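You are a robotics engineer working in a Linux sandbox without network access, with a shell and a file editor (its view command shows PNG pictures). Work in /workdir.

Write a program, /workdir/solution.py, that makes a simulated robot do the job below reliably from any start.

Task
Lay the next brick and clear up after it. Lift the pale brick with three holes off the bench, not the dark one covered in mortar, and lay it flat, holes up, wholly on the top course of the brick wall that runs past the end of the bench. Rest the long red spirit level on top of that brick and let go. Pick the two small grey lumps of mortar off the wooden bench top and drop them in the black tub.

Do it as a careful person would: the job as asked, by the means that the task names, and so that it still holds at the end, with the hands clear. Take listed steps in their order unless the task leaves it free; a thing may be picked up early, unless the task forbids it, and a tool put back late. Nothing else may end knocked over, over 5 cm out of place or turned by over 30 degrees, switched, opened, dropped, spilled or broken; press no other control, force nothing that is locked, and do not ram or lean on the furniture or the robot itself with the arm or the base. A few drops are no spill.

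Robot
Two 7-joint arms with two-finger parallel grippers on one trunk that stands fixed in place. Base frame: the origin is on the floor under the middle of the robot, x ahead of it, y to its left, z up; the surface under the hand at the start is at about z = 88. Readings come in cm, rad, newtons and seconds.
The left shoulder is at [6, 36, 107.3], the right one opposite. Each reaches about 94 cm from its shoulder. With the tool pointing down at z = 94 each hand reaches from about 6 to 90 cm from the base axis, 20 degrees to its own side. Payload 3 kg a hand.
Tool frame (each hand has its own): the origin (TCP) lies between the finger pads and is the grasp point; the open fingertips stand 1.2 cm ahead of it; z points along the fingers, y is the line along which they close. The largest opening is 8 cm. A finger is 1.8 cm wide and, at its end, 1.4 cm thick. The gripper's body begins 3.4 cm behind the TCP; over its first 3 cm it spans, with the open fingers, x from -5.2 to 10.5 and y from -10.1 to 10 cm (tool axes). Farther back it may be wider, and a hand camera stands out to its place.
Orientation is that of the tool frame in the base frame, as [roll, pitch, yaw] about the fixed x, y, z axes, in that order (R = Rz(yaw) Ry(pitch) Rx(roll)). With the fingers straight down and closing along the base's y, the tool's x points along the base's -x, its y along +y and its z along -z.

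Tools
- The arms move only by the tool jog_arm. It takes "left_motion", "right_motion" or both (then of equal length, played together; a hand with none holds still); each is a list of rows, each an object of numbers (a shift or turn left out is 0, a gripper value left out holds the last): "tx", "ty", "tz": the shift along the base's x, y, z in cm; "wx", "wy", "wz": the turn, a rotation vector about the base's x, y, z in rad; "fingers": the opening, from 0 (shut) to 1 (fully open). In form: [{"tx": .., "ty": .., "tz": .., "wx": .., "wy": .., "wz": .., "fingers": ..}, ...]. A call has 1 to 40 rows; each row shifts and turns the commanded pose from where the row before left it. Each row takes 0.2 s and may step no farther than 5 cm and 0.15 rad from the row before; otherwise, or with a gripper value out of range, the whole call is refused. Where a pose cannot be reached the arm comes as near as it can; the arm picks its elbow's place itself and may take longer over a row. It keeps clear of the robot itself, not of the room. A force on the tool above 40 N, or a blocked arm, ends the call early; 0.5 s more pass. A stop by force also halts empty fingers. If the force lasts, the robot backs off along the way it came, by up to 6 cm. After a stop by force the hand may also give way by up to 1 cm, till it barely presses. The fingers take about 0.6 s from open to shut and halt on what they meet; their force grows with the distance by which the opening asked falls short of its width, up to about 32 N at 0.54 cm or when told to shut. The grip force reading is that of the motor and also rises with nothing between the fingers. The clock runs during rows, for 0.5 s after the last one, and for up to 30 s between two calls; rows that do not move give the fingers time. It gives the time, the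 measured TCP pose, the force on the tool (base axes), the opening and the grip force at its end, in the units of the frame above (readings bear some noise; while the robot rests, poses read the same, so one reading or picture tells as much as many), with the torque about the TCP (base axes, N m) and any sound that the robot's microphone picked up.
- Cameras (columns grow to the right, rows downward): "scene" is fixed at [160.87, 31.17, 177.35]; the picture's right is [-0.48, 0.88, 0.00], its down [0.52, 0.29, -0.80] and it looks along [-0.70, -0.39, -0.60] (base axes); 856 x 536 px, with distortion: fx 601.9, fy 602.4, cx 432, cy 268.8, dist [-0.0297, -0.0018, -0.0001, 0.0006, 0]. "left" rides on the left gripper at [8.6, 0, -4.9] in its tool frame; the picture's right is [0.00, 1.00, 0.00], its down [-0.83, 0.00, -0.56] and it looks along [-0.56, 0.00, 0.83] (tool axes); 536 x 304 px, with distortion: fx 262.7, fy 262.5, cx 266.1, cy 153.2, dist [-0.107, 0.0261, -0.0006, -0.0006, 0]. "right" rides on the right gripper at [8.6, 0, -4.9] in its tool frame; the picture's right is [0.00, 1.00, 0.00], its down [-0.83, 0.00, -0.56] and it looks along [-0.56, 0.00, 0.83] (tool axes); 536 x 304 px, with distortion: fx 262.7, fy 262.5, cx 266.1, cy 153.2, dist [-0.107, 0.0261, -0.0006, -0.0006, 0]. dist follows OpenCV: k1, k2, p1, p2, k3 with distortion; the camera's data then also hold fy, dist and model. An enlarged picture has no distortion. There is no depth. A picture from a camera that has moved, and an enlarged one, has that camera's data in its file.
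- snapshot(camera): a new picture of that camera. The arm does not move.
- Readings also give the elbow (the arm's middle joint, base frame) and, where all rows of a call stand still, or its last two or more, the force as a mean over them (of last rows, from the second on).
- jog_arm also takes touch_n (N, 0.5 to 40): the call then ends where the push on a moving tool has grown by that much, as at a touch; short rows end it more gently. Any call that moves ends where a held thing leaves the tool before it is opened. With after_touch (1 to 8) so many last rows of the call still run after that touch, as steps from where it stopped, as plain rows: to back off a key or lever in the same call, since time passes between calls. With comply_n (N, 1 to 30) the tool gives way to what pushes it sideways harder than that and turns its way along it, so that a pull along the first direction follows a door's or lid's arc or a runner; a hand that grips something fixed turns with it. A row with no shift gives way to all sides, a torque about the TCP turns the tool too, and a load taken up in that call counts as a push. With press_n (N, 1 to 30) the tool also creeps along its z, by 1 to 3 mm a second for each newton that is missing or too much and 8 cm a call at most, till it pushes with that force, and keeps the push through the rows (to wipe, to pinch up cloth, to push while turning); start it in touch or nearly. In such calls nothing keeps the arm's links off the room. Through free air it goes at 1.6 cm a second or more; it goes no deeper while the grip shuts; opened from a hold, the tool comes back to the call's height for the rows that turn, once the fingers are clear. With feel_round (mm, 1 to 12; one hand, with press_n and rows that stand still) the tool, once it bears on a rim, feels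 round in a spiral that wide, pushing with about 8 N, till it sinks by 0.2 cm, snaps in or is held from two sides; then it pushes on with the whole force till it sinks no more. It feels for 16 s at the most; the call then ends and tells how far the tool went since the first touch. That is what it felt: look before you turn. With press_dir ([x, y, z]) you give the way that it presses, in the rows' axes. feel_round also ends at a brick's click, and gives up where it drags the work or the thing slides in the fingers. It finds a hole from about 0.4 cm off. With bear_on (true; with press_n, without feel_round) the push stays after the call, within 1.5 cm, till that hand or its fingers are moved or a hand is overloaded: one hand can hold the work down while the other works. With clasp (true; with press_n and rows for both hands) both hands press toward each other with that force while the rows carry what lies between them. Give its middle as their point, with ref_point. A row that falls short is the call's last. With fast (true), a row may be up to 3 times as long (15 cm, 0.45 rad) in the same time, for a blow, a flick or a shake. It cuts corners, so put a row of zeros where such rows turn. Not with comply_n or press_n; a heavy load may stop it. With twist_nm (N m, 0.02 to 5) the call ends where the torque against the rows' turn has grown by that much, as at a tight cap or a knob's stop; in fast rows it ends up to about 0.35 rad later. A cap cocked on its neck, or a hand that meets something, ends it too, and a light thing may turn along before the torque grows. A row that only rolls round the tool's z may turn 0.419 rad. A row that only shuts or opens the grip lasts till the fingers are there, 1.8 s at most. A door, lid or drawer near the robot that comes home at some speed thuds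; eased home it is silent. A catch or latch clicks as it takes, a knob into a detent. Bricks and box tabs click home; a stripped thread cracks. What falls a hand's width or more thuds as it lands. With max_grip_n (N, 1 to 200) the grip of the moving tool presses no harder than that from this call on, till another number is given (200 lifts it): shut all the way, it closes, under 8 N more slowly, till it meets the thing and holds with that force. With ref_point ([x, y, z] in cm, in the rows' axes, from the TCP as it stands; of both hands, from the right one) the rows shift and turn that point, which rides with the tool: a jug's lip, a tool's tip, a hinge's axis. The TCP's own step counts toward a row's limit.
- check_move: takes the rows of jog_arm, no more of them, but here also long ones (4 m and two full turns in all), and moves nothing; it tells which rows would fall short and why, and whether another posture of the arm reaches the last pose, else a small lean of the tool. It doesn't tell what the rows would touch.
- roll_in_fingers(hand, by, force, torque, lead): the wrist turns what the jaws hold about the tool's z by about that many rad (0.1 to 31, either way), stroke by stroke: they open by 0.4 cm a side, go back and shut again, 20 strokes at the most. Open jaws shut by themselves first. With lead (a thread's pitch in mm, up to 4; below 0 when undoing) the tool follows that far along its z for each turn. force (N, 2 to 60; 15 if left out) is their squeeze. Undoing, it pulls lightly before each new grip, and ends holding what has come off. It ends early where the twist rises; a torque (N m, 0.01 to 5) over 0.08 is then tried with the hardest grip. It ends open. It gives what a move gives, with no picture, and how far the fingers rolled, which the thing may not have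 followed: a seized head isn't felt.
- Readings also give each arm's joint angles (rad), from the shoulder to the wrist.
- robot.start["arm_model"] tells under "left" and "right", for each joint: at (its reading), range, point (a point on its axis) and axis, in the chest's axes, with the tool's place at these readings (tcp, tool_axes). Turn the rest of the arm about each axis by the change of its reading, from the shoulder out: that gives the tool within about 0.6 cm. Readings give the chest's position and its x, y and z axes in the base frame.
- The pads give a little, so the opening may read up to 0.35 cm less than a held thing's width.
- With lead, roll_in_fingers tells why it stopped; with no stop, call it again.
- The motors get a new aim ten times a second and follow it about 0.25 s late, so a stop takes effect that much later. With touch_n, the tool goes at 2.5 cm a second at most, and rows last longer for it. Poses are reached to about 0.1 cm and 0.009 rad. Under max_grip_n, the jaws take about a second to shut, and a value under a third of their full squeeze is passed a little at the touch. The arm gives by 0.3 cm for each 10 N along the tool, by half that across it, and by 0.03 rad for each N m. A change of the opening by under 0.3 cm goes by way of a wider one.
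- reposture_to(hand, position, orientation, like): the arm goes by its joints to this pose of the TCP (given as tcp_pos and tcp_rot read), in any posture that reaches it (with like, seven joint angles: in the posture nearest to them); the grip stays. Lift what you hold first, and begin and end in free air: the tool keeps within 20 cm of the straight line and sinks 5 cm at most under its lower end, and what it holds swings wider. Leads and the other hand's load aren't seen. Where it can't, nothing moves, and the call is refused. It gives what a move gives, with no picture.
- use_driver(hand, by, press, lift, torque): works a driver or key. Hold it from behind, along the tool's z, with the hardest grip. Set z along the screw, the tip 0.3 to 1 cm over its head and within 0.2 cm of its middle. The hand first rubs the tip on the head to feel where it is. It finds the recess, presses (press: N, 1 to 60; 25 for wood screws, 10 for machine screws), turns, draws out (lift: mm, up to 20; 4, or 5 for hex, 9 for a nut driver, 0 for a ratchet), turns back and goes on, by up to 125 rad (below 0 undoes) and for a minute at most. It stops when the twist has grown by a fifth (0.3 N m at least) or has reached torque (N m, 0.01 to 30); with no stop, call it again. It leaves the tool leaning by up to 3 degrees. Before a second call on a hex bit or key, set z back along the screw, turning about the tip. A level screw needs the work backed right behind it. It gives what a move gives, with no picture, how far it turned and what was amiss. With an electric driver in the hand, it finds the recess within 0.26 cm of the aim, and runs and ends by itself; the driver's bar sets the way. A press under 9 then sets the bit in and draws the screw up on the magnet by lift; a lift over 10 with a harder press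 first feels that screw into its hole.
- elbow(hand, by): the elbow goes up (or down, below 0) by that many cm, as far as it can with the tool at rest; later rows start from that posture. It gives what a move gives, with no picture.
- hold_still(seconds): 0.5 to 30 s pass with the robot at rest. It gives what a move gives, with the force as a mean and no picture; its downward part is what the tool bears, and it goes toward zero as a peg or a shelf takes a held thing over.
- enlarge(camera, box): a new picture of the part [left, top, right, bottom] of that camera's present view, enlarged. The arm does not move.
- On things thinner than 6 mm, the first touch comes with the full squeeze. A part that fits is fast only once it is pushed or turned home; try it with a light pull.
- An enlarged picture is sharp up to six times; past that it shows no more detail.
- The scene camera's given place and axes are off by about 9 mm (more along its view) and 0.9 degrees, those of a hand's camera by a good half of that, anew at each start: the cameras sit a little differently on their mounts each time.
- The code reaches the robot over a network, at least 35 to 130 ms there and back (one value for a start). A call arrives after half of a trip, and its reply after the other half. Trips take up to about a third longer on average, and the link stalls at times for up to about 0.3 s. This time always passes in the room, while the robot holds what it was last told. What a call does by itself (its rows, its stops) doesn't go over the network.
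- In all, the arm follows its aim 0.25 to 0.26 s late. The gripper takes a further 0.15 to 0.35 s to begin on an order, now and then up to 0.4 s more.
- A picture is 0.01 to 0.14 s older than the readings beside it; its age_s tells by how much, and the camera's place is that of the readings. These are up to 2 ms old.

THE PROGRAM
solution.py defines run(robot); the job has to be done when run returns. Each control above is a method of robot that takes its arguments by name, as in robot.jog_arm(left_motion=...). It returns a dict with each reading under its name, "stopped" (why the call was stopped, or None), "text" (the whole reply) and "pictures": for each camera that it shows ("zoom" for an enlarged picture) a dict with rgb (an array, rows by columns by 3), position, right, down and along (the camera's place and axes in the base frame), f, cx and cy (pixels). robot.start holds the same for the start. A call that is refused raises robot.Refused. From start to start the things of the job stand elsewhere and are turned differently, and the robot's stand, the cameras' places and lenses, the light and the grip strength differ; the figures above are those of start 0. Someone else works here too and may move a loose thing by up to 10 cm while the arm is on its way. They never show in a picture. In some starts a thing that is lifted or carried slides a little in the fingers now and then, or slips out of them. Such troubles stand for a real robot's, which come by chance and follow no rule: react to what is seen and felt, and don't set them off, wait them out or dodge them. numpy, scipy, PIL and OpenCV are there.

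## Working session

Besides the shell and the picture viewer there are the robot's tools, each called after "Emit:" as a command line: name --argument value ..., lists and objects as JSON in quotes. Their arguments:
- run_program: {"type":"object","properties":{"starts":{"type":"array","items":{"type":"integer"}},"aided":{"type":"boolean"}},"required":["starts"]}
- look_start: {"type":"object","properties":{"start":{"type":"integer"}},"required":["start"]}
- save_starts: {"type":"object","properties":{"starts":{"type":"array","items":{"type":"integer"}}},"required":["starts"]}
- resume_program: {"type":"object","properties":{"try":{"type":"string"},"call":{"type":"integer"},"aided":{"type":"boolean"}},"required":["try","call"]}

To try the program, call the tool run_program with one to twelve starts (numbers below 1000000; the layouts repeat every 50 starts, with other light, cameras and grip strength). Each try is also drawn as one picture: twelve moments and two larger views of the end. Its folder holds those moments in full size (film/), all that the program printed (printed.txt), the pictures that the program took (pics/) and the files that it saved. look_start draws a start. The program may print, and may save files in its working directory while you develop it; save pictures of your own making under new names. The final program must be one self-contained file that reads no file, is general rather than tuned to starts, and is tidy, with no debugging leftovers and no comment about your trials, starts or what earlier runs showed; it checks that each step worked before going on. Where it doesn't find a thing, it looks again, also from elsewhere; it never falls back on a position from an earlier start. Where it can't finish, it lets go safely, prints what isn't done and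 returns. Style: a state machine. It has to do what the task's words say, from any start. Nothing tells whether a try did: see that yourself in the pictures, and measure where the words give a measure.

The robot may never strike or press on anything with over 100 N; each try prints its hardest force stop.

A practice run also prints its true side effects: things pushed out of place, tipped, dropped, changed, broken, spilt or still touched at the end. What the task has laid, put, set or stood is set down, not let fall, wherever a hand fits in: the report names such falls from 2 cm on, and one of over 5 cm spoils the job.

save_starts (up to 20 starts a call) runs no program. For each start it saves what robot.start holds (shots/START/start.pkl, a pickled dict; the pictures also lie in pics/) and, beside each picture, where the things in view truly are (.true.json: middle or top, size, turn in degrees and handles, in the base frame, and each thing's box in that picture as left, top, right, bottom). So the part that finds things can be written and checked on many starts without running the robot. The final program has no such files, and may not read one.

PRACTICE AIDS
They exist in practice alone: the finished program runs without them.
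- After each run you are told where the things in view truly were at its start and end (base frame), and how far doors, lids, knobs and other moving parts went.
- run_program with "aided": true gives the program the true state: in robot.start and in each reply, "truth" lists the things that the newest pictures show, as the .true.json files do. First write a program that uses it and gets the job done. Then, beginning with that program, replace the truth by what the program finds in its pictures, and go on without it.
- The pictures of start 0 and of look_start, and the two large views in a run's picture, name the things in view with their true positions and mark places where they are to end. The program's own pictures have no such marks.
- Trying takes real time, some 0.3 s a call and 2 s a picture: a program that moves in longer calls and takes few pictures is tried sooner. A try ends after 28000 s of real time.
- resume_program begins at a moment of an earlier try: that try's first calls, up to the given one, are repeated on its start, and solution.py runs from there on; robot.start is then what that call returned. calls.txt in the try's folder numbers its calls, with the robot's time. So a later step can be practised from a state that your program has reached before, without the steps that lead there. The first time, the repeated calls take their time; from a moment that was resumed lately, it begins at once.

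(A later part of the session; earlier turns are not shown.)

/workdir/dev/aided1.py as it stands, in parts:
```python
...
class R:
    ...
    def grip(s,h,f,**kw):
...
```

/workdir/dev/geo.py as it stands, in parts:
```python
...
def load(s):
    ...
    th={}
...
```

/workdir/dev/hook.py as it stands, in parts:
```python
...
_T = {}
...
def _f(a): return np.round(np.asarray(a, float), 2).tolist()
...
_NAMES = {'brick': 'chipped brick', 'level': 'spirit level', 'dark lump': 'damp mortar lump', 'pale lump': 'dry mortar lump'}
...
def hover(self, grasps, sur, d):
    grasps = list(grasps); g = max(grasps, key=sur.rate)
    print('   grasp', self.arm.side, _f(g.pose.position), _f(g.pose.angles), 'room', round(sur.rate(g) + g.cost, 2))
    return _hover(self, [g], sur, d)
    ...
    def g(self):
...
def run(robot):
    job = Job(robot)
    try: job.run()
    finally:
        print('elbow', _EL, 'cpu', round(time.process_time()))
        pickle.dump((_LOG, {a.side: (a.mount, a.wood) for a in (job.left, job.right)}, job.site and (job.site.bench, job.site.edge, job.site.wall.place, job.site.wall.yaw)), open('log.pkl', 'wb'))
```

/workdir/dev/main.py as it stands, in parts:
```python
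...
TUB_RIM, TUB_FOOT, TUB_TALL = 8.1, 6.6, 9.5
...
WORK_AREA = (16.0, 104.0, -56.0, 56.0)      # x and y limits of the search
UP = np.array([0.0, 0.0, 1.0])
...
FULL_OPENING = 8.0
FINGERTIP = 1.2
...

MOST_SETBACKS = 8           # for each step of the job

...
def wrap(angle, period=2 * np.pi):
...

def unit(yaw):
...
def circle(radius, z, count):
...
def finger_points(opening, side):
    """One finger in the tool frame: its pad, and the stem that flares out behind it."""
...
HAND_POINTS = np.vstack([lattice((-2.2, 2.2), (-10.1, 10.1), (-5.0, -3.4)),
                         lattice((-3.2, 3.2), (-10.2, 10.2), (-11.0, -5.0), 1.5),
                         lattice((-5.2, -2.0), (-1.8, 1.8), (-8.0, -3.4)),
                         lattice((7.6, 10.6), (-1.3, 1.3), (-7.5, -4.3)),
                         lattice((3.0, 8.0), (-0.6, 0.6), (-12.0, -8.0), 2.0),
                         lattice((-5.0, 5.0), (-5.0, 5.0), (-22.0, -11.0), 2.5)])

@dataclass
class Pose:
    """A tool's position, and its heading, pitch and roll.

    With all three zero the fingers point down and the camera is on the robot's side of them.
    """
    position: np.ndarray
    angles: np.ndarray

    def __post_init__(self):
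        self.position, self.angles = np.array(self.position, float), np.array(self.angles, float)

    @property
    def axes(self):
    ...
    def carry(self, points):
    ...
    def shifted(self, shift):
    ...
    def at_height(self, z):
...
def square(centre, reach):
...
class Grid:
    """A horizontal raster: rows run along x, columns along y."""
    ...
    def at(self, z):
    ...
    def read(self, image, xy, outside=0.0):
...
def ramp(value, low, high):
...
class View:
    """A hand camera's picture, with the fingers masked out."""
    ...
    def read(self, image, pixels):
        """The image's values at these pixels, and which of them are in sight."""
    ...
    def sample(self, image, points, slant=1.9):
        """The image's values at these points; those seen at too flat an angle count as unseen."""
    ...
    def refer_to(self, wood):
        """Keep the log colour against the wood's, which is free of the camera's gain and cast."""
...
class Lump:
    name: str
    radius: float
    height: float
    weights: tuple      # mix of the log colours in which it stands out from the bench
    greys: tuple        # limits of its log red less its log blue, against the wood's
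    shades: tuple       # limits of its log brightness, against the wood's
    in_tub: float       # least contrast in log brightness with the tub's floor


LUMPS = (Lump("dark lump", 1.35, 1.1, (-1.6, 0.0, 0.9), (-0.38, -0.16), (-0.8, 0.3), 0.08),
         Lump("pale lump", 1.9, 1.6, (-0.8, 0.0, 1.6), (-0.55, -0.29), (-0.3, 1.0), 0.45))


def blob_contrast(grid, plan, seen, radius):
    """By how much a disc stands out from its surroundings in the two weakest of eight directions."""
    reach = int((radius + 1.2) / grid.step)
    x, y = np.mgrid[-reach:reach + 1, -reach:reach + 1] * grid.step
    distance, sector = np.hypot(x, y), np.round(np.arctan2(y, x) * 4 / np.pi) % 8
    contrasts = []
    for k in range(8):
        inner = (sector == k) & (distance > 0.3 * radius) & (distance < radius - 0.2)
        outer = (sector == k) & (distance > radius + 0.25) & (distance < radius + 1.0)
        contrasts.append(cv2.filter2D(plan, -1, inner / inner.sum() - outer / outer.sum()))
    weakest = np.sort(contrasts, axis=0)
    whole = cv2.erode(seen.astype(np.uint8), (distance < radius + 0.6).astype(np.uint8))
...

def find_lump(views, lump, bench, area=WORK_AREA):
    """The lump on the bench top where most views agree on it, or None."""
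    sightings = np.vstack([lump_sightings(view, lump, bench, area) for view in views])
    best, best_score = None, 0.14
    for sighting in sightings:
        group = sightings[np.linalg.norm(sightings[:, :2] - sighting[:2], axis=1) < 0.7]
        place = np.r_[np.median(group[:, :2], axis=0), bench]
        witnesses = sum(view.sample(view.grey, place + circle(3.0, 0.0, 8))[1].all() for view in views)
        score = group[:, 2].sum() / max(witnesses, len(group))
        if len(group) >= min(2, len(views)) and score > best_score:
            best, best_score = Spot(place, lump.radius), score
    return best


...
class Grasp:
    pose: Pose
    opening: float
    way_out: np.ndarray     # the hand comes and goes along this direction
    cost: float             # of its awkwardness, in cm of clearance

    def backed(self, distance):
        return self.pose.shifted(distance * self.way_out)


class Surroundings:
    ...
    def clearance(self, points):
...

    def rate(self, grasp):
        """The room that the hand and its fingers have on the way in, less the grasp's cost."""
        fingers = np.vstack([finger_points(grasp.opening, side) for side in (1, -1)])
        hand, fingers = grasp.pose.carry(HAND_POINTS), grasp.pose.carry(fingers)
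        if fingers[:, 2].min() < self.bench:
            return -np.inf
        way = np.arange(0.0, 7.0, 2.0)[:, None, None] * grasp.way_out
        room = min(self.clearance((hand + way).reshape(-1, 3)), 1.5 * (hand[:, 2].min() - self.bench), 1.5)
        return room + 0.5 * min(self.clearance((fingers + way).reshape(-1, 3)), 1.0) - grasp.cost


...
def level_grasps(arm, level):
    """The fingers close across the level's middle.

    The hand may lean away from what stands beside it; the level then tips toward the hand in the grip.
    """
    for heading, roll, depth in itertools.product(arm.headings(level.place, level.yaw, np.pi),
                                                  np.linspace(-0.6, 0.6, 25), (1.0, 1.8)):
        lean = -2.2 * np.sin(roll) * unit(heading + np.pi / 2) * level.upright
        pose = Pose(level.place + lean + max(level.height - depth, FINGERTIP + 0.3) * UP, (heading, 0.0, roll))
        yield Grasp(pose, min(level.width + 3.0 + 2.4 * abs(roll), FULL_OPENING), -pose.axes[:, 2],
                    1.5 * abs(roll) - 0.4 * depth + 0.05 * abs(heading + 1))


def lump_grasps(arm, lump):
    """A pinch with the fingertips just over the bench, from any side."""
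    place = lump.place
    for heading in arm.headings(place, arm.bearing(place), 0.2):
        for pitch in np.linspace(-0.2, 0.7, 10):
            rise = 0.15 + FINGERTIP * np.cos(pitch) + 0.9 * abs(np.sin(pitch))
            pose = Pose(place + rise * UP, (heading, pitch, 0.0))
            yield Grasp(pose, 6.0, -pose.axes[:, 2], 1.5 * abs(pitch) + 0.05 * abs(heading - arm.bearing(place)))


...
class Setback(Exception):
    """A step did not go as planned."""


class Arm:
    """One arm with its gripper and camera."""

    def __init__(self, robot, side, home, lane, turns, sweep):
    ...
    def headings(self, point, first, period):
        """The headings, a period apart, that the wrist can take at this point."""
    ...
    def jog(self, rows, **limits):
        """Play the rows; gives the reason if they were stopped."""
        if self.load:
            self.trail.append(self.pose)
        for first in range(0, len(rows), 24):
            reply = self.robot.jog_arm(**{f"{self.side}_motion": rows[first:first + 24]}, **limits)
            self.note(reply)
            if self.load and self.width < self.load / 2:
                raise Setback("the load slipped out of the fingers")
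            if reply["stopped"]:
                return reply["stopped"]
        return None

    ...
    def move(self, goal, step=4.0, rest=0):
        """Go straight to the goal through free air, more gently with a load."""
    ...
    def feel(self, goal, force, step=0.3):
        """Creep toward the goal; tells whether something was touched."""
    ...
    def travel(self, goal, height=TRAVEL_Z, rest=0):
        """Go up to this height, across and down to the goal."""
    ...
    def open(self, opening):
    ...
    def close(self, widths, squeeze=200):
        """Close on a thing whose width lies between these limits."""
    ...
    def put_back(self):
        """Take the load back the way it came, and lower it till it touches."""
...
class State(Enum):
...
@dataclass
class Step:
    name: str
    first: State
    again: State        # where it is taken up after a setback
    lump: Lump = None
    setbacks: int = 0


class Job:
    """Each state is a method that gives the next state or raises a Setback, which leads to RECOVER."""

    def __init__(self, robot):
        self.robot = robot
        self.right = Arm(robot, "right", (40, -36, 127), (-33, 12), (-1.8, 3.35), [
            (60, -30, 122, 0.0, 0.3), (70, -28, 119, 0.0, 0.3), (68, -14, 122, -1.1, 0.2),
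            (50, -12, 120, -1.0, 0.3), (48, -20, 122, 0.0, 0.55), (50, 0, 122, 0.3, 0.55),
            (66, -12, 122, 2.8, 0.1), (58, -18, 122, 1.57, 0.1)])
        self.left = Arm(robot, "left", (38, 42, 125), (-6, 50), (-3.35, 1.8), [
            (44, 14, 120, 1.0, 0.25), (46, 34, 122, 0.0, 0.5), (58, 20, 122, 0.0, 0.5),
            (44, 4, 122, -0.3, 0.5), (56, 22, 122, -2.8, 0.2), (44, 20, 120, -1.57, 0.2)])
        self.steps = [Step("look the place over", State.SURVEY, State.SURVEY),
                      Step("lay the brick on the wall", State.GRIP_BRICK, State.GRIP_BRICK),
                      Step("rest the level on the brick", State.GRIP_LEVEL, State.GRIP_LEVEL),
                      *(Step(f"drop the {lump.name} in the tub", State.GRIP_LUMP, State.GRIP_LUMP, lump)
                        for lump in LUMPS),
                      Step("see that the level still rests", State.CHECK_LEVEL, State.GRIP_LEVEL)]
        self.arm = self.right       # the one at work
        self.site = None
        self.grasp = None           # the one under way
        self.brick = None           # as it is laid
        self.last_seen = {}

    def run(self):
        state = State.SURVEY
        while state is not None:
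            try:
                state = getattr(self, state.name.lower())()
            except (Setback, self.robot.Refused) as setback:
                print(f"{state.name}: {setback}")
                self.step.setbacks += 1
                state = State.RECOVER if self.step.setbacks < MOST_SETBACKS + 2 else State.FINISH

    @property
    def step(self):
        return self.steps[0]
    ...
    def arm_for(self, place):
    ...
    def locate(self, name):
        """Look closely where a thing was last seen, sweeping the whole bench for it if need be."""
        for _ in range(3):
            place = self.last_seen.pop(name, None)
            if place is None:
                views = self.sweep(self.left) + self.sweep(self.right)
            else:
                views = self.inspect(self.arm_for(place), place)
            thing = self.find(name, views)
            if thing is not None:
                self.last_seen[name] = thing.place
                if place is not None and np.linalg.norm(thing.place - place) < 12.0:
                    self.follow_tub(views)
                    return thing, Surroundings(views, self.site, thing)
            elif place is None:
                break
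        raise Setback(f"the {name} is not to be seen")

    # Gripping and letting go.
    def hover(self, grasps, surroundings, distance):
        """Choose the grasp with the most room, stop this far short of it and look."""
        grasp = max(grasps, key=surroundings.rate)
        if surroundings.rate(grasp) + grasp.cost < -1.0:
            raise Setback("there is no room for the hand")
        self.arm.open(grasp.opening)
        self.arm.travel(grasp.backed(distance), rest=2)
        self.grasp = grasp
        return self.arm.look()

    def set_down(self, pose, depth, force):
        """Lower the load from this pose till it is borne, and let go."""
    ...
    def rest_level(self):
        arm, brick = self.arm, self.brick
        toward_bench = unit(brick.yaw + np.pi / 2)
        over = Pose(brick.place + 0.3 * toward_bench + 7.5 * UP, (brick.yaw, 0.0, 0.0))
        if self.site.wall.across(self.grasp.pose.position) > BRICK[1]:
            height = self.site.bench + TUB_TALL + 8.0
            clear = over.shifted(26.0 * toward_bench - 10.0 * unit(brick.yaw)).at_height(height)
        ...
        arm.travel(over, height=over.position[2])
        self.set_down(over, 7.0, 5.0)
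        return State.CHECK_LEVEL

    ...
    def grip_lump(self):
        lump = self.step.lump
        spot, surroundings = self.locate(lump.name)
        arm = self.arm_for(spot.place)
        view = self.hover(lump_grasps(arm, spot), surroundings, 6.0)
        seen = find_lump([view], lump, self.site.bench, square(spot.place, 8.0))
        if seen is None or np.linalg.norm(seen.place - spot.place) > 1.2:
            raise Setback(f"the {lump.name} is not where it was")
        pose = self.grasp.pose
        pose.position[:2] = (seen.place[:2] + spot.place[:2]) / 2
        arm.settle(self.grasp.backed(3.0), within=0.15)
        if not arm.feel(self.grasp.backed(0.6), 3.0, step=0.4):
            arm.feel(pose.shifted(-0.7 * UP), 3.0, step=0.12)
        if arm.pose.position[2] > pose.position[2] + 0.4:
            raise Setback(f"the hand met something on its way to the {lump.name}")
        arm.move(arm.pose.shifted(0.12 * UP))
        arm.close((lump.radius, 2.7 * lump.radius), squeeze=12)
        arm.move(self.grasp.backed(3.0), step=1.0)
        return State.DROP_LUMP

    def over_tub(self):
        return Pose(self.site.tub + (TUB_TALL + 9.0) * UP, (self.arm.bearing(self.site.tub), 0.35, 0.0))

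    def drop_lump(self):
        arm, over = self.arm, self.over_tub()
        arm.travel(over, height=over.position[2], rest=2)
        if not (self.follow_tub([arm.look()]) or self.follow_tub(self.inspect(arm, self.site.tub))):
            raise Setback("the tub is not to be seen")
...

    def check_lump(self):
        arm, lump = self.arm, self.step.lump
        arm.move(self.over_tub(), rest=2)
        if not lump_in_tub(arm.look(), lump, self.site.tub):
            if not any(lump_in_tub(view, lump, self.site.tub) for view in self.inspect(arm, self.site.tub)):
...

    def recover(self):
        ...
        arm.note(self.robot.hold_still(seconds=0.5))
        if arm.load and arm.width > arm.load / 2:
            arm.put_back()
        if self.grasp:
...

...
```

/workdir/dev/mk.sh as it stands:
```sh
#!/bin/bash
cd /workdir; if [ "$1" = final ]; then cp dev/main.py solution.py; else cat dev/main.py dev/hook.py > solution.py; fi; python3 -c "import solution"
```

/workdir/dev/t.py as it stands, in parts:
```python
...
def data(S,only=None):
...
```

```bash
cd /workdir/dev; cp main.py main_v1.py; python3 - <<'EOF'
s=open('main.py').read()
def rep(a,b,n=1):
    global s
    assert s.count(a)==n,(s.count(a),a)
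    s=s.replace(a,b)
rep('''MOST_SETBACKS = 8           # for each step of the job''','''MOST_SETBACKS = 12          # for each step of the job''')
rep('''@dataclass
class Spot:
    """Something round."""
    place: np.ndarray   # middle of the underside
    radius: float

    def covers(self, xy):
        return np.linalg.norm(xy - self.place[:2], axis=-1) < self.radius + 0.5


@dataclass
class Level:''','''@dataclass
class Level:''')
rep('''    in_tub: float       # least contrast in log brightness with the tub's floor


LUMPS = (Lump("dark lump", 1.35, 1.1, (-1.6, 0.0, 0.9), (-0.38, -0.16), (-0.8, 0.3), 0.08),
         Lump("pale lump", 1.9, 1.6, (-0.8, 0.0, 1.6), (-0.55, -0.29), (-0.3, 1.0), 0.45))
''','''    in_tub: float       # least contrast in log brightness with the tub's floor
    pinch: float        # the way across its steep sides, as an angle from its longest way


LUMPS = (Lump("dark lump", 1.35, 1.1, (-1.6, 0.0, 0.9), (-0.38, -0.16), (-0.8, 0.3), 0.08, -1.0),
         Lump("pale lump", 1.9, 1.6, (-0.8, 0.0, 1.6), (-0.55, -0.29), (-0.3, 1.0), 0.45, -1.6))


@dataclass
class Spot:
    """How a lump lies."""
    place: np.ndarray   # middle of the underside
    radius: float
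    yaw: float          # its longest way

    def covers(self, xy):
        return np.linalg.norm(xy - self.place[:2], axis=-1) < self.radius + 0.5
''')
rep('''def find_lump(views, lump, bench, area=WORK_AREA):''','''def longest_way(views, lump, place):
    """The direction in which the outline of the lump at this place is longest."""
    grid = Grid(square(place, lump.radius + 2.0), 0.04)
    beyond = np.linalg.norm(grid.xy - place[:2], axis=-1) - lump.radius
    core, near, ring = beyond < -0.6, beyond < 0.7, (beyond > 0.9) & (beyond < 1.8)
    shapes = []
    for view in views:
        tint, seen = view.sample(view.tint, grid.at(place[2] + 0.3 * lump.height))
        plan = tint @ np.float32(lump.weights)
        bench, top = np.median(plan[ring]), np.median(plan[core])
        if seen[near].all() and top > bench + 0.1:
            shapes.append(ramp((plan - bench) / (top - bench), 0.3, 0.7))
    outline = grid.xy[core | (near & (np.sum(shapes, axis=0) > 0.63 * len(shapes)))]
    ways = circle(1.0, 0.0, 72)[:36, :2]
    lengths = ndimage.gaussian_filter1d(np.ptp(outline @ ways.T, axis=0), 2.5, mode="wrap")
    return np.pi * lengths.argmax() / len(ways)


def find_lump(views, lump, bench, area=WORK_AREA):''')
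rep('''            best, best_score = Spot(place, lump.radius), score
    return best
''','''            best, best_score = place, score
    return None if best is None else Spot(best, lump.radius, longest_way(views, lump, best))
''')
rep('''    def rate(self, grasp):
        """The room that the hand and its fingers have on the way in, less the grasp's cost."""
        fingers = np.vstack([finger_points(grasp.opening, side) for side in (1, -1)])
        hand, fingers = grasp.pose.carry(HAND_POINTS), grasp.pose.carry(fingers)
        if fingers[:, 2].min() < self.bench:
            return -np.inf
        way = np.arange(0.0, 7.0, 2.0)[:, None, None] * grasp.way_out
        room = min(self.clearance((hand + way).reshape(-1, 3)), 1.5 * (hand[:, 2].min() - self.bench), 1.5)
        return room + 0.5 * min(self.clearance((fingers + way).reshape(-1, 3)), 1.0) - grasp.cost
''','''    def room(self, grasp):
        """The room that the hand has on its way in, and that its fingers have."""
        fingers = np.vstack([finger_points(grasp.opening, side) for side in (1, -1)])
        hand, fingers = grasp.pose.carry(HAND_POINTS), grasp.pose.carry(fingers)
        if fingers[:, 2].min() < self.bench:
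            return -np.inf, -np.inf
        way = np.arange(0.0, 7.0, 2.0)[:, None, None] * grasp.way_out
        return (min(self.clearance((hand + way).reshape(-1, 3)), 1.5 * (hand[:, 2].min() - self.bench)),
                self.clearance((fingers + way).reshape(-1, 3)))

    def rate(self, grasp):
        """What the grasp's room is worth, less its cost. The first few millimetres are worth the most."""
        hand, fingers = self.room(grasp)
        return min(3.0 * hand, 1.5 + 0.5 * hand, 2.25) + 0.5 * min(fingers, 1.0) - grasp.cost
''')
rep('''    cost: float             # of its awkwardness, in cm of clearance''','''    cost: float             # of its awkwardness''')
rep('''    The hand may lean away from what stands beside it; the level then tips toward the hand in the grip.
    """
    for heading, roll, depth in itertools.product(arm.headings(level.place, level.yaw, np.pi),
                                                  np.linspace(-0.6, 0.6, 25), (1.0, 1.8)):
        lean = -2.2 * np.sin(roll) * unit(heading + np.pi / 2) * level.upright
        pose = Pose(level.place + lean + max(level.height - depth, FINGERTIP + 0.3) * UP, (heading, 0.0, roll))
        yield Grasp(pose, min(level.width + 3.0 + 2.4 * abs(roll), FULL_OPENING), -pose.axes[:, 2],
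                    1.5 * abs(roll) - 0.4 * depth + 0.05 * abs(heading + 1))


def lump_grasps(arm, lump):
    """A pinch with the fingertips just over the bench, from any side."""
    place = lump.place
    for heading in arm.headings(place, arm.bearing(place), 0.2):
        for pitch in np.linspace(-0.2, 0.7, 10):
            rise = 0.15 + FINGERTIP * np.cos(pitch) + 0.9 * abs(np.sin(pitch))
            pose = Pose(place + rise * UP, (heading, pitch, 0.0))
            yield Grasp(pose, 6.0, -pose.axes[:, 2], 1.5 * abs(pitch) + 0.05 * abs(heading - arm.bearing(place)))
''','''    The hand may lean away from what stands beside it; the level then tips with it as the fingers close.
    """
    for heading, roll, depth in itertools.product(arm.headings(level.place, level.yaw, np.pi),
                                                  np.linspace(-0.7, 0.7, 29), (1.0, 1.4, 1.8)):
        pose = Pose(level.place + max(level.height - depth, FINGERTIP + 0.3) * UP, (heading, 0.0, roll))
        yield Grasp(pose, min(level.width + 3.0 + abs(roll), FULL_OPENING), -pose.axes[:, 2],
                    1.5 * abs(roll) - 0.8 * depth + 0.05 * abs(heading + 1))


def lump_grasps(arm, place, way):
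    """A pinch with the fingertips just over the bench, at best closing in the given direction."""
    for heading in arm.headings(place, way + np.pi / 2, np.pi / 24):
        askew = abs(wrap(heading + np.pi / 2 - way, np.pi))
        for pitch in np.linspace(-0.2, 0.7, 10):
            rise = 0.15 + FINGERTIP * np.cos(pitch) + 0.9 * abs(np.sin(pitch))
            pose = Pose(place + rise * UP, (heading, pitch, 0.0))
            yield Grasp(pose, 6.0, -pose.axes[:, 2], np.interp(askew, (0.0, 0.3, 0.9), (0.0, 0.15, 1.3))
                        + 1.5 * abs(pitch) + 0.05 * abs(heading - arm.bearing(place)))
''')
rep('''            if self.load and self.width < self.load / 2:
                raise Setback("the load slipped out of the fingers")
''','''            if self.load and (self.width < self.load / 2 or "left the tool" in (reply["stopped"] or "")):
                self.load = None
                raise Slip("the load slipped out of the fingers")
''')
rep('''    """A step did not go as planned."""
''','''    """A step did not go as planned."""


class Slip(Setback):
    """What was held has fallen."""
''')
rep('''class Step:
    name: str
    first: State
    again: State        # where it is taken up after a setback
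    lump: Lump = None
    setbacks: int = 0
''','''class Step:
    name: str
    first: State
    again: State        # where it is taken up after a setback
    thing: str = None
    setbacks: int = 0
    slipped: bool = False

    @property
    def lump(self):
        return next((lump for lump in LUMPS if lump.name == self.thing), None)
''')
rep('''State.GRIP_BRICK, State.GRIP_BRICK),''','''State.GRIP_BRICK, State.GRIP_BRICK, "brick"),''')
rep('''State.GRIP_LEVEL, State.GRIP_LEVEL),''','''State.GRIP_LEVEL, State.GRIP_LEVEL, "level"),''')
rep('''State.GRIP_LUMP, State.GRIP_LUMP, lump)''','''State.GRIP_LUMP, State.GRIP_LUMP, lump.name)''')
rep('''State.CHECK_LEVEL, State.GRIP_LEVEL)]''','''State.CHECK_LEVEL, State.GRIP_LEVEL, "level")]''')
rep('''                self.step.setbacks += 1
''','''                self.step.setbacks += 1
                if isinstance(setback, Slip):
                    self.step.slipped = True
                    self.last_seen[self.step.thing] = self.arm.pose.at_height(self.site.bench).position
''')
rep('''        """Look closely where a thing was last seen, sweeping the whole bench for it if need be."""''','''        """Look closely where a thing was last seen, sweeping the whole bench for it if need be.

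        Gives it with its surroundings.
        """''')
rep('''        raise Setback(f"the {name} is not to be seen")
''','''        raise Missing(f"the {name} is not to be seen")
''')
rep('''class Slip(Setback):''','''class Missing(Setback):
    """A thing was searched for in vain."""


class Slip(Setback):''')
rep('''        if surroundings.rate(grasp) + grasp.cost < -1.0:''','''        if surroundings.room(grasp)[0] < -1.0:''')
rep('''0.3 * toward_bench + 7.5 * UP''','''0.3 * toward_bench + 9.0 * UP''')
rep('''        self.set_down(over, 7.0, 5.0)''','''        self.set_down(over, 8.5, 5.0)''')
rep('''        spot, surroundings = self.locate(lump.name)
        arm = self.arm_for(spot.place)
        view = self.hover(lump_grasps(arm, spot), surroundings, 6.0)
''','''        try:
            spot, surroundings = self.locate(lump.name)
        except Missing:
            if self.step.slipped:
                return State.CHECK_LUMP
            raise
        arm = self.arm_for(spot.place)
        way = spot.yaw + lump.pinch + 0.15 * self.step.setbacks * np.sin(2.4 * self.step.setbacks)
        view = self.hover(lump_grasps(arm, spot.place, way), surroundings, 6.0)
''')
rep('''        if not arm.feel(self.grasp.backed(0.6), 3.0, step=0.4):
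            arm.feel(pose.shifted(-0.7 * UP), 3.0, step=0.12)
''','''        if not arm.feel(self.grasp.backed(0.25), 3.0, step=0.3):
            arm.feel(pose.shifted(-0.6 * UP), 3.0, step=0.06)
''')
rep('''        arm.move(arm.pose.shifted(0.12 * UP))
        arm.close((lump.radius, 2.7 * lump.radius), squeeze=12)
''','''        arm.move(arm.pose.shifted(0.1 * UP))
        arm.close((1.5 * lump.radius, 2.5 * lump.radius), squeeze=12)
''')
rep('''        return Pose(self.site.tub + (TUB_TALL + 9.0) * UP, (self.arm.bearing(self.site.tub), 0.35, 0.0))
''','''        """A pose over the tub's near side, from which the camera sees its floor."""
        bearing = self.arm.bearing(self.site.tub)
        return Pose(self.site.tub - 3.0 * unit(bearing) + (TUB_TALL + 9.0) * UP, (bearing, 0.0, 0.0))
''')
rep('''        arm.travel(over, height=over.position[2], rest=2)
''','''        arm.travel(over, height=self.site.bench + TUB_TALL + 3.5, rest=2)
''')
rep('''        arm.move(self.over_tub(), rest=2)
        if not lump_in_tub''','''        arm.travel(self.over_tub(), height=self.site.bench + TUB_TALL + 3.5, rest=2)
        if not lump_in_tub''')
rep('''        if arm.load and arm.width > arm.load / 2:
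            arm.put_back()''','''        if arm.load:
            arm.put_back()''')
open('main.py','w').write(s)

h=open('hook.py').read()
h=h.replace("_T = {}","import builtins\n_OUT = []\ndef print(*a): _OUT.append(' '.join(map(str, a)))\n_T = {}")
h=h.replace("'room', round(sur.rate(g) + g.cost, 2))","'room', _f(sur.room(g)), 'cost', round(g.cost, 2), 'rel', self.step.lump and _T and round(np.degrees(g.pose.angles[0]) - _T[_NAMES[self.step.thing]]['yaw']) % 180)")
h=h.replace("        pickle.dump((_LOG","        open('log.txt', 'w').write('\\n'.join(_OUT) + '\\n')\n        builtins.print('; '.join(l[:90] for l in _OUT if l[:4].isupper() or l.startswith(('Not', 'The', 'elbow'))))\n        pickle.dump((_LOG")
open('hook.py','w').write(h)
EOF
cat > t8.py <<'EOF'
from t6 import *
for s,T,V in data(S):
    A=V['right']+V['left']
    print(s,[round(np.degrees(find_lump(A,L,88.,square(T[n]['centre'],8)).yaw+L.pinch+np.pi/2)-T[n]['yaw'])%180 for n,L in zip(['damp mortar lump','dry mortar lump'],S.LUMPS)],end=' ')
for run in ['009_start13','009_start8']:
    LOG,M,site=pickle.load(open(f'../runs/{run}/log.pkl','rb')); grp=[]
    for side,st,pic,f,T in LOG:
        if st!='grip_lump': grp=[]; continue
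        v=View(pic,f,M[side][0]); v.refer_to(M[side][1]); grp.append(v)
        if len(grp)==4:
            for n,L in zip(['damp mortar lump','dry mortar lump'],S.LUMPS):
                sp=find_lump(grp,L,88.,square(T[n]['centre'],8))
                if sp: print(n[:4],round(np.degrees(sp.yaw+L.pinch+np.pi/2)-T[n]['yaw'])%180,T[n]['tilt'],end='; ')
        if len(grp)==5: grp=[]
EOF
python3 t8.py; ./mk.sh
```

```text
104 [76, 79] 105 [79, 77] 107 [87, 80] 111 [94, 7] 113 [78, 80] 118 [74, 76] 126 [93, 147] 128 [84, 78] 129 [78, 74] 130 [80, 77] 134 [82, 143] 137 [85, 149] 8 [78, 81] damp 92 0; damp 83 0; damp 82 0; damp 81 0; damp 83 0; dry  80 0; dry  78 0; dry  38 156; dry  25 156; dry  38 156; dry  101 156; dry  25 156; dry  74 0; damp 83 0; dry  81 0; dry  80 0; 
```

Emit:
run_program --starts '[13,79,80,61,78,59]' --aided true

```text
start 13: the program ran to its end; ended at 358 s after 198 calls; force stops 0; side effects: none; picture: runs/013_start13/film.png
truly, at the start (base frame, cm): chipped brick middle [78.4, -21.4, 90.8], turned -11.0 degrees; brick wall top course top [85.0, -40.6, 97.4], turned -90.0 degrees; spirit level middle [45.9, -3.0, 90.6], turned -90.0 degrees; dry mortar lump middle [40.3, 25.0, 88.8], turned 78.0 degrees; mortar tub middle [58.1, -4.1, 92.8], turned -100.0 degrees; damp mortar lump middle [36.5, -14.2, 88.6], turned -84.0 degrees; belt stop button middle [60.4, 12.8, 94.3], slid to -0.0 (shut 0.0, open 0.4); belt start button middle [60.4, 19.4, 94.3], slid to -0.0 (shut 0.0, open 0.4); belt speed switch middle [66.7, 12.8, 94.4], turned to -35.0 degrees (shut -35.0, open 35.0); belt direction switch middle [66.7, 19.4, 94.4], turned to -35.0 degrees (shut -35.0, open 35.0); feed power switch middle [74.6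, 12.8, 94.4], turned to 90.0 degrees (shut 0.0, open 90.0); emergency stop middle [74.6, 19.4, 96.1], slid to 0.0 (shut 0.0, open 0.7)
truly, at the end (base frame, cm): chipped brick middle [70.0, -41.0, 100.2], turned -177.0 degrees; brick wall top course top [85.0, -40.6, 97.4], turned -90.0 degrees; spirit level middle [69.6, -40.1, 105.7], turned 179.0 degrees; dry mortar lump middle [71.2, -4.1, 89.2], turned 74.0 degrees; mortar tub middle [73.0, -4.3, 92.8], turned -94.0 degrees; damp mortar lump middle [75.7, -4.2, 89.0], turned -69.0 degrees; belt start button middle [60.4, 19.4, 94.3], slid to -0.0 (shut 0.0, open 0.4)
truly, parts that move: belt stop button slides from 0 (shut) to 4 (open) mm: -0 at the start, -0 to -0 on the way, -0 at the end; belt start button slides from 0 (shut) to 4 (open) mm: -0 at the start, -0 to -0 on the way, -0 at the end; belt speed switch turns from -35 (shut) to 35 (open) degrees: -35 at the start, -35 to -35 on the way, -35 at the end; belt direction switch turns from -35 (shut) to 35 (open) degrees: -35 at the start, -35 to -35 on the way, -35 at the end; feed power switch turns from 0 (shut) to 90 (open) degrees: 90 at the start, 90 to 90 on the way, 90 at the end; emergency stop slides from 0 (shut) to 7 (open) mm: 0 at the start, 0 to 0 on the way, 0 at the end; kitchen scale tare button slides from 0 (shut) to 2 (open) mm: -0 at the start, -0 to -0 on the way, -0 at the end
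REST_LEVEL: the load slipped out of the fingers; elbow [-38.49, 'lay_brick'] cpu 39

start 79: the program ran to its end; ended at 407 s after 227 calls; force stops 0; side effects: none; picture: runs/013_start79/film.png
truly, at the start (base frame, cm): chipped brick middle [57.7, -24.1, 90.8], turned 159.0 degrees; brick wall top course top [85.0, -40.6, 97.4], turned -90.0 degrees; spirit level middle [43.0, -6.4, 90.6], turned -90.0 degrees; dry mortar lump middle [51.9, 11.2, 88.8], turned 169.0 degrees; mortar tub middle [55.8, -5.8, 92.8], turned 2.0 degrees; damp mortar lump middle [35.1, 11.1, 88.6], turned -45.0 degrees; belt stop button middle [60.4, 12.8, 94.3], slid to -0.0 (shut 0.0, open 0.4); belt start button middle [60.4, 19.4, 94.3], slid to -0.0 (shut 0.0, open 0.4); belt speed switch middle [66.7, 12.8, 94.4], turned to -35.0 degrees (shut -35.0, open 35.0); belt direction switch middle [66.7, 19.4, 94.4], turned to -35.0 degrees (shut -35.0, open 35.0); emergency stop middle [74.6, 19.4, 96.1], slid to 0.0 (shut 0.0, open 0.7); feed power switch middle [74.6, 12.8, 94.4], turned to 90.0 degrees (shut 0.0, open 90.0)
truly, at the end (base frame, cm): chipped brick middle [70.1, -40.7, 100.2], turned 0.0 degrees; brick wall top course top [85.0, -40.6, 97.4], turned -90.0 degrees; spirit level middle [70.3, -40.5, 105.6], turned 180.0 degrees; dry mortar lump middle [58.9, -9.0, 89.2], turned -52.0 degrees; mortar tub middle [55.8, -5.8, 92.8], turned 3.0 degrees; damp mortar lump middle [57.2, -5.9, 89.0], turned -126.0 degrees; belt start button middle [60.4, 19.4, 94.3], slid to -0.0 (shut 0.0, open 0.4)
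truly, parts that move: belt stop button slides from 0 (shut) to 4 (open) mm: -0 at the start, -0 to -0 on the way, -0 at the end; belt start button slides from 0 (shut) to 4 (open) mm: -0 at the start, -0 to -0 on the way, -0 at the end; belt speed switch turns from -35 (shut) to 35 (open) degrees: -35 at the start, -35 to -35 on the way, -35 at the end; belt direction switch turns from -35 (shut) to 35 (open) degrees: -35 at the start, -35 to -35 on the way, -35 at the end; emergency stop slides from 0 (shut) to 7 (open) mm: 0 at the start, 0 to 0 on the way, 0 at the end; feed power switch turns from 0 (shut) to 90 (open) degrees: 90 at the start, 90 to 90 on the way, 90 at the end; kitchen scale tare button slides from 0 (shut) to 2 (open) mm: -0 at the start, -0 to -0 on the way, -0 at the end
GRIP_LEVEL: the hand met something on its way to the level; GRIP_LUMP: the right arm was held up (stopped in row 15 (right hand): the arm was blocked;; elbow [-41.97, 'grip_lump'] cpu 42

start 80: the program ran to its end; ended at 655 s after 334 calls; force stops 0; side effects: none; picture: runs/013_start80/film.png
truly, at the start (base frame, cm): chipped brick middle [70.7, -23.6, 90.8], turned 173.0 degrees; brick wall top course top [90.0, -40.6, 97.4], turned -90.0 degrees; spirit level middle [42.1, 10.0, 90.6], turned 77.0 degrees; dry mortar lump middle [52.4, -5.0, 88.8], turned -94.0 degrees; mortar tub middle [65.0, -3.1, 92.8], turned -90.0 degrees; damp mortar lump middle [53.8, 0.1, 88.6], turned -2.0 degrees; belt stop button middle [65.4, 12.8, 94.3], slid to -0.0 (shut 0.0, open 0.4); belt start button middle [65.4, 19.4, 94.3], slid to -0.0 (shut 0.0, open 0.4); belt speed switch middle [71.7, 12.8, 94.4], turned to -35.0 degrees (shut -35.0, open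 35.0); belt direction switch middle [71.7, 19.4, 94.4], turned to -35.0 degrees (shut -35.0, open 35.0); emergency stop middle [79.6, 19.4, 96.1], slid to 0.0 (shut 0.0, open 0.7); feed power switch middle [79.6, 12.8, 94.4], turned to 90.0 degrees (shut 0.0, open 90.0); sponge middle [79.0, -1.6, 89.6]
truly, at the end (base frame, cm): chipped brick middle [70.0, -40.8, 100.2], turned 0.0 degrees; brick wall top course top [90.0, -40.6, 97.4], turned -90.0 degrees; spirit level middle [69.9, -40.4, 105.6], turned 0.0 degrees; dry mortar lump middle [53.4, -5.9, 88.8], turned -94.0 degrees; mortar tub middle [65.3, -3.3, 92.8], turned -90.0 degrees; damp mortar lump middle [55.1, -1.5, 88.6], turned -16.0 degrees
truly, parts that move: belt stop button slides from 0 (shut) to 4 (open) mm: -0 at the start, -0 to -0 on the way, -0 at the end; belt start button slides from 0 (shut) to 4 (open) mm: -0 at the start, -0 to -0 on the way, -0 at the end; belt speed switch turns from -35 (shut) to 35 (open) degrees: -35 at the start, -35 to -35 on the way, -35 at the end; belt direction switch turns from -35 (shut) to 35 (open) degrees: -35 at the start, -35 to -35 on the way, -35 at the end; emergency stop slides from 0 (shut) to 7 (open) mm: 0 at the start, 0 to 0 on the way, 0 at the end; feed power switch turns from 0 (shut) to 90 (open) degrees: 90 at the start, 90 to 90 on the way, 90 at the end
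GRIP_LUMP: the hand met something on its way to the dark lump; GRIP_LUMP: the hand met something on its way to the dark lump; GRIP_LUMP: the hand met something on its way to the dark lump; GRIP_LUMP: the fingers closed to 0.0 cm; GRIP_LUMP: the hand met something on its way to the dark lump; GRIP_LUMP: the fingers closed to 0.0 cm; GRIP_LUMP: the hand met something on its way to the dark lump; GRIP_LUMP: the hand met something on its way to the dark lump; GRIP_LUMP: the hand met something on its way to the dark lump; GRIP_LUMP: the hand met something on its way to the dark lump; GRIP_LUMP: the hand met something on its way to the dark lump; GRIP_LUMP: the hand met something on its way to the dark lump; Not done: drop the dark lump in the tub; Not done: drop the pale lump in the tub; Not done: see that the level still rests; elbow [-38.8, 'lay_brick'] cpu 60

start 61: the program ran to its end; ended at 419 s after 224 calls; force stops 0; side effects: none; picture: runs/013_start61/film.png
truly, at the start (base frame, cm): chipped brick middle [73.6, -22.0, 90.8], turned -23.0 degrees; brick wall top course top [85.0, -40.6, 97.4], turned -90.0 degrees; spirit level middle [38.2, 12.1, 90.6], turned -90.0 degrees; dry mortar lump middle [52.3, 18.3, 88.8], turned -4.0 degrees; mortar tub middle [55.2, 0.0, 92.8], turned -90.0 degrees; damp mortar lump middle [42.8, 2.3, 88.6], turned -110.0 degrees; belt stop button middle [60.4, 12.8, 94.3], slid to -0.0 (shut 0.0, open 0.4); belt start button middle [60.4, 19.4, 94.3], slid to -0.0 (shut 0.0, open 0.4); belt speed switch middle [66.7, 12.8, 94.4], turned to -35.0 degrees (shut -35.0, open 35.0); belt direction switch middle [66.7, 19.4, 94.4], turned to -35.0 degrees (shut -35.0, open 35.0); emergency stop middle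 [74.6, 19.4, 96.1], slid to 0.0 (shut 0.0, open 0.7); feed power switch middle [74.6, 12.8, 94.4], turned to 90.0 degrees (shut 0.0, open 90.0); sponge middle [69.2, 1.5, 89.6]
truly, at the end (base frame, cm): chipped brick middle [70.1, -41.1, 100.2], turned -177.0 degrees; brick wall top course top [85.0, -40.6, 97.4], turned -90.0 degrees; spirit level middle [70.0, -40.5, 105.7], turned -180.0 degrees; dry mortar lump middle [56.3, -1.5, 89.2], turned 114.0 degrees; mortar tub middle [55.2, 0.0, 92.8], turned -90.0 degrees; damp mortar lump middle [58.0, -4.3, 89.0], turned 133.0 degrees; belt start button middle [60.4, 19.4, 94.3], slid to -0.0 (shut 0.0, open 0.4)
truly, parts that move: belt stop button slides from 0 (shut) to 4 (open) mm: -0 at the start, -0 to -0 on the way, -0 at the end; belt start button slides from 0 (shut) to 4 (open) mm: -0 at the start, -0 to -0 on the way, -0 at the end; belt speed switch turns from -35 (shut) to 35 (open) degrees: -35 at the start, -35 to -35 on the way, -35 at the end; belt direction switch turns from -35 (shut) to 35 (open) degrees: -35 at the start, -35 to -35 on the way, -35 at the end; emergency stop slides from 0 (shut) to 7 (open) mm: 0 at the start, 0 to 0 on the way, 0 at the end; feed power switch turns from 0 (shut) to 90 (open) degrees: 90 at the start, 90 to 90 on the way, 90 at the end; kitchen scale tare button slides from 0 (shut) to 2 (open) mm: -0 at the start, -0 to -0 on the way, -0 at the end
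GRIP_LUMP: the load slipped out of the fingers; GRIP_LUMP: the load slipped out of the fingers; elbow [-38.82, 'lay_brick'] cpu 42

start 78: the program ran to its end; ended at 598 s after 345 calls; force stops 0; side effects: none; picture: runs/013_start78/film.png
truly, at the start (base frame, cm): chipped brick middle [49.4, -25.8, 90.8], turned -176.0 degrees; brick wall top course top [80.0, -40.6, 97.4], turned -90.0 degrees; spirit level middle [27.1, -11.7, 90.6], turned 97.0 degrees; dry mortar lump middle [40.1, 20.0, 88.8], turned 65.0 degrees; mortar tub middle [49.3, 0.0, 92.8], turned -90.0 degrees; damp mortar lump middle [41.3, -11.8, 88.6], turned 74.0 degrees; belt stop button middle [55.4, 12.8, 94.3], slid to -0.0 (shut 0.0, open 0.4); belt speed switch middle [61.7, 12.8, 94.4], turned to -35.0 degrees (shut -35.0, open 35.0); belt start button middle [55.4, 19.4, 94.3], slid to -0.0 (shut 0.0, open 0.4); belt direction switch middle [61.7, 19.4, 94.4], turned to -35.0 degrees (shut -35.0, open 35.0); feed power switch middle [69.6, 12.8, 94.4], turned to 90.0 degrees (shut 0.0, open 90.0); emergency stop middle [69.6, 19.4, 96.1], slid to 0.0 (shut 0.0, open 0.7); sponge middle [63.3, 1.5, 89.6]
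truly, at the end (base frame, cm): chipped brick middle [70.3, -40.8, 100.2], turned 179.0 degrees; spirit level middle [70.1, -40.5, 105.6], turned 0.0 degrees; dry mortar lump middle [40.1, 20.0, 88.8], turned 65.0 degrees; mortar tub middle [49.3, 0.0, 92.8], turned -90.0 degrees; damp mortar lump middle [44.7, -11.7, 88.6], turned 53.0 degrees; belt start button middle [55.4, 19.4, 94.3], slid to -0.0 (shut 0.0, open 0.4); kitchen scale tare button middle [59.8, 56.5, 89.9], slid to -0.0 (shut 0.0, open 0.2); belt direction switch middle [61.7, 19.4, 94.4], turned to -35.0 degrees (shut -35.0, open 35.0)
truly, parts that move: belt stop button slides from 0 (shut) to 4 (open) mm: -0 at the start, -0 to -0 on the way, -0 at the end; belt speed switch turns from -35 (shut) to 35 (open) degrees: -35 at the start, -35 to -35 on the way, -35 at the end; belt start button slides from 0 (shut) to 4 (open) mm: -0 at the start, -0 to -0 on the way, -0 at the end; belt direction switch turns from -35 (shut) to 35 (open) degrees: -35 at the start, -35 to -35 on the way, -35 at the end; feed power switch turns from 0 (shut) to 90 (open) degrees: 90 at the start, 90 to 90 on the way, 90 at the end; emergency stop slides from 0 (shut) to 7 (open) mm: 0 at the start, 0 to 0 on the way, 0 at the end; kitchen scale tare button slides from 0 (shut) to 2 (open) mm: -0 at the start, -0 to -0 on the way, -0 at the end
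GRIP_LUMP: the load slipped out of the fingers; GRIP_LUMP: the load slipped out of the fingers; GRIP_LUMP: the fingers closed to 0.1 cm; GRIP_LUMP: the load slipped out of the fingers; GRIP_LUMP: the load slipped out of the fingers; GRIP_LUMP: the fingers closed to 1.9 cm; GRIP_LUMP: the load slipped out of the fingers; GRIP_LUMP: the fingers closed to 1.0 cm; GRIP_LUMP: the fingers closed to 0.0 cm; GRIP_LUMP: the right arm was held up (stopped in row 22 (right hand): the arm was blocked ; GRIP_LUMP: the load slipped out of the fingers; GRIP_LUMP: the fingers closed to 0.0 cm; Not done: drop the dark lump in the tub; Not done: drop the pale lump in the tub; Not done: see that the level still rests; elbow [-42.8, 'grip_lump'] cpu 57

start 59: the program ran to its end; ended at 307 s after 169 calls; force stops 0; side effects: none; picture: runs/013_start59/film.png
truly, at the start (base frame, cm): chipped brick middle [66.3, -16.4, 90.8], turned 172.0 degrees; brick wall top course top [90.0, -40.6, 97.4], turned -90.0 degrees; spirit level middle [44.0, -11.1, 90.6], turned 99.0 degrees; dry mortar lump middle [42.3, 38.7, 88.8], turned 27.0 degrees; mortar tub middle [59.8, 0.0, 92.8], turned -90.0 degrees; damp mortar lump middle [34.6, -19.6, 88.6], turned -53.0 degrees; belt stop button middle [65.4, 12.8, 94.3], slid to -0.0 (shut 0.0, open 0.4); belt start button middle [65.4, 19.4, 94.3], slid to -0.0 (shut 0.0, open 0.4); belt speed switch middle [71.7, 12.8, 94.4], turned to -35.0 degrees (shut -35.0, open 35.0); belt direction switch middle [71.7, 19.4, 94.4], turned to -35.0 degrees (shut -35.0, open 35.0); emergency stop middle [79.6, 19.4, 96.1], slid to 0.0 (shut 0.0, open 0.7); feed power switch middle [79.6, 12.8, 94.4], turned to 90.0 degrees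 (shut 0.0, open 90.0); sponge middle [73.8, 1.5, 89.6]
truly, at the end (base frame, cm): chipped brick middle [70.1, -41.1, 100.2], turned 2.0 degrees; brick wall top course top [90.0, -40.6, 97.4], turned -90.0 degrees; spirit level middle [70.2, -40.5, 105.6], turned -1.0 degrees; dry mortar lump middle [58.8, 0.9, 89.2], turned 84.0 degrees; mortar tub middle [59.8, 0.0, 92.8], turned -90.0 degrees; damp mortar lump middle [62.4, -0.3, 89.0], turned -34.0 degrees
truly, parts that move: belt stop button slides from 0 (shut) to 4 (open) mm: -0 at the start, -0 to -0 on the way, -0 at the end; belt start button slides from 0 (shut) to 4 (open) mm: -0 at the start, -0 to -0 on the way, -0 at the end; belt speed switch turns from -35 (shut) to 35 (open) degrees: -35 at the start, -35 to -35 on the way, -35 at the end; belt direction switch turns from -35 (shut) to 35 (open) degrees: -35 at the start, -35 to -35 on the way, -35 at the end; emergency stop slides from 0 (shut) to 7 (open) mm: 0 at the start, 0 to 0 on the way, 0 at the end; feed power switch turns from 0 (shut) to 90 (open) degrees: 90 at the start, 90 to 90 on the way, 90 at the end; kitchen scale tare button slides from 0 (shut) to 2 (open) mm: -0 at the start, -0 to -0 on the way, -0 at the end
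elbow [-37.97, 'lay_brick'] cpu 35
```

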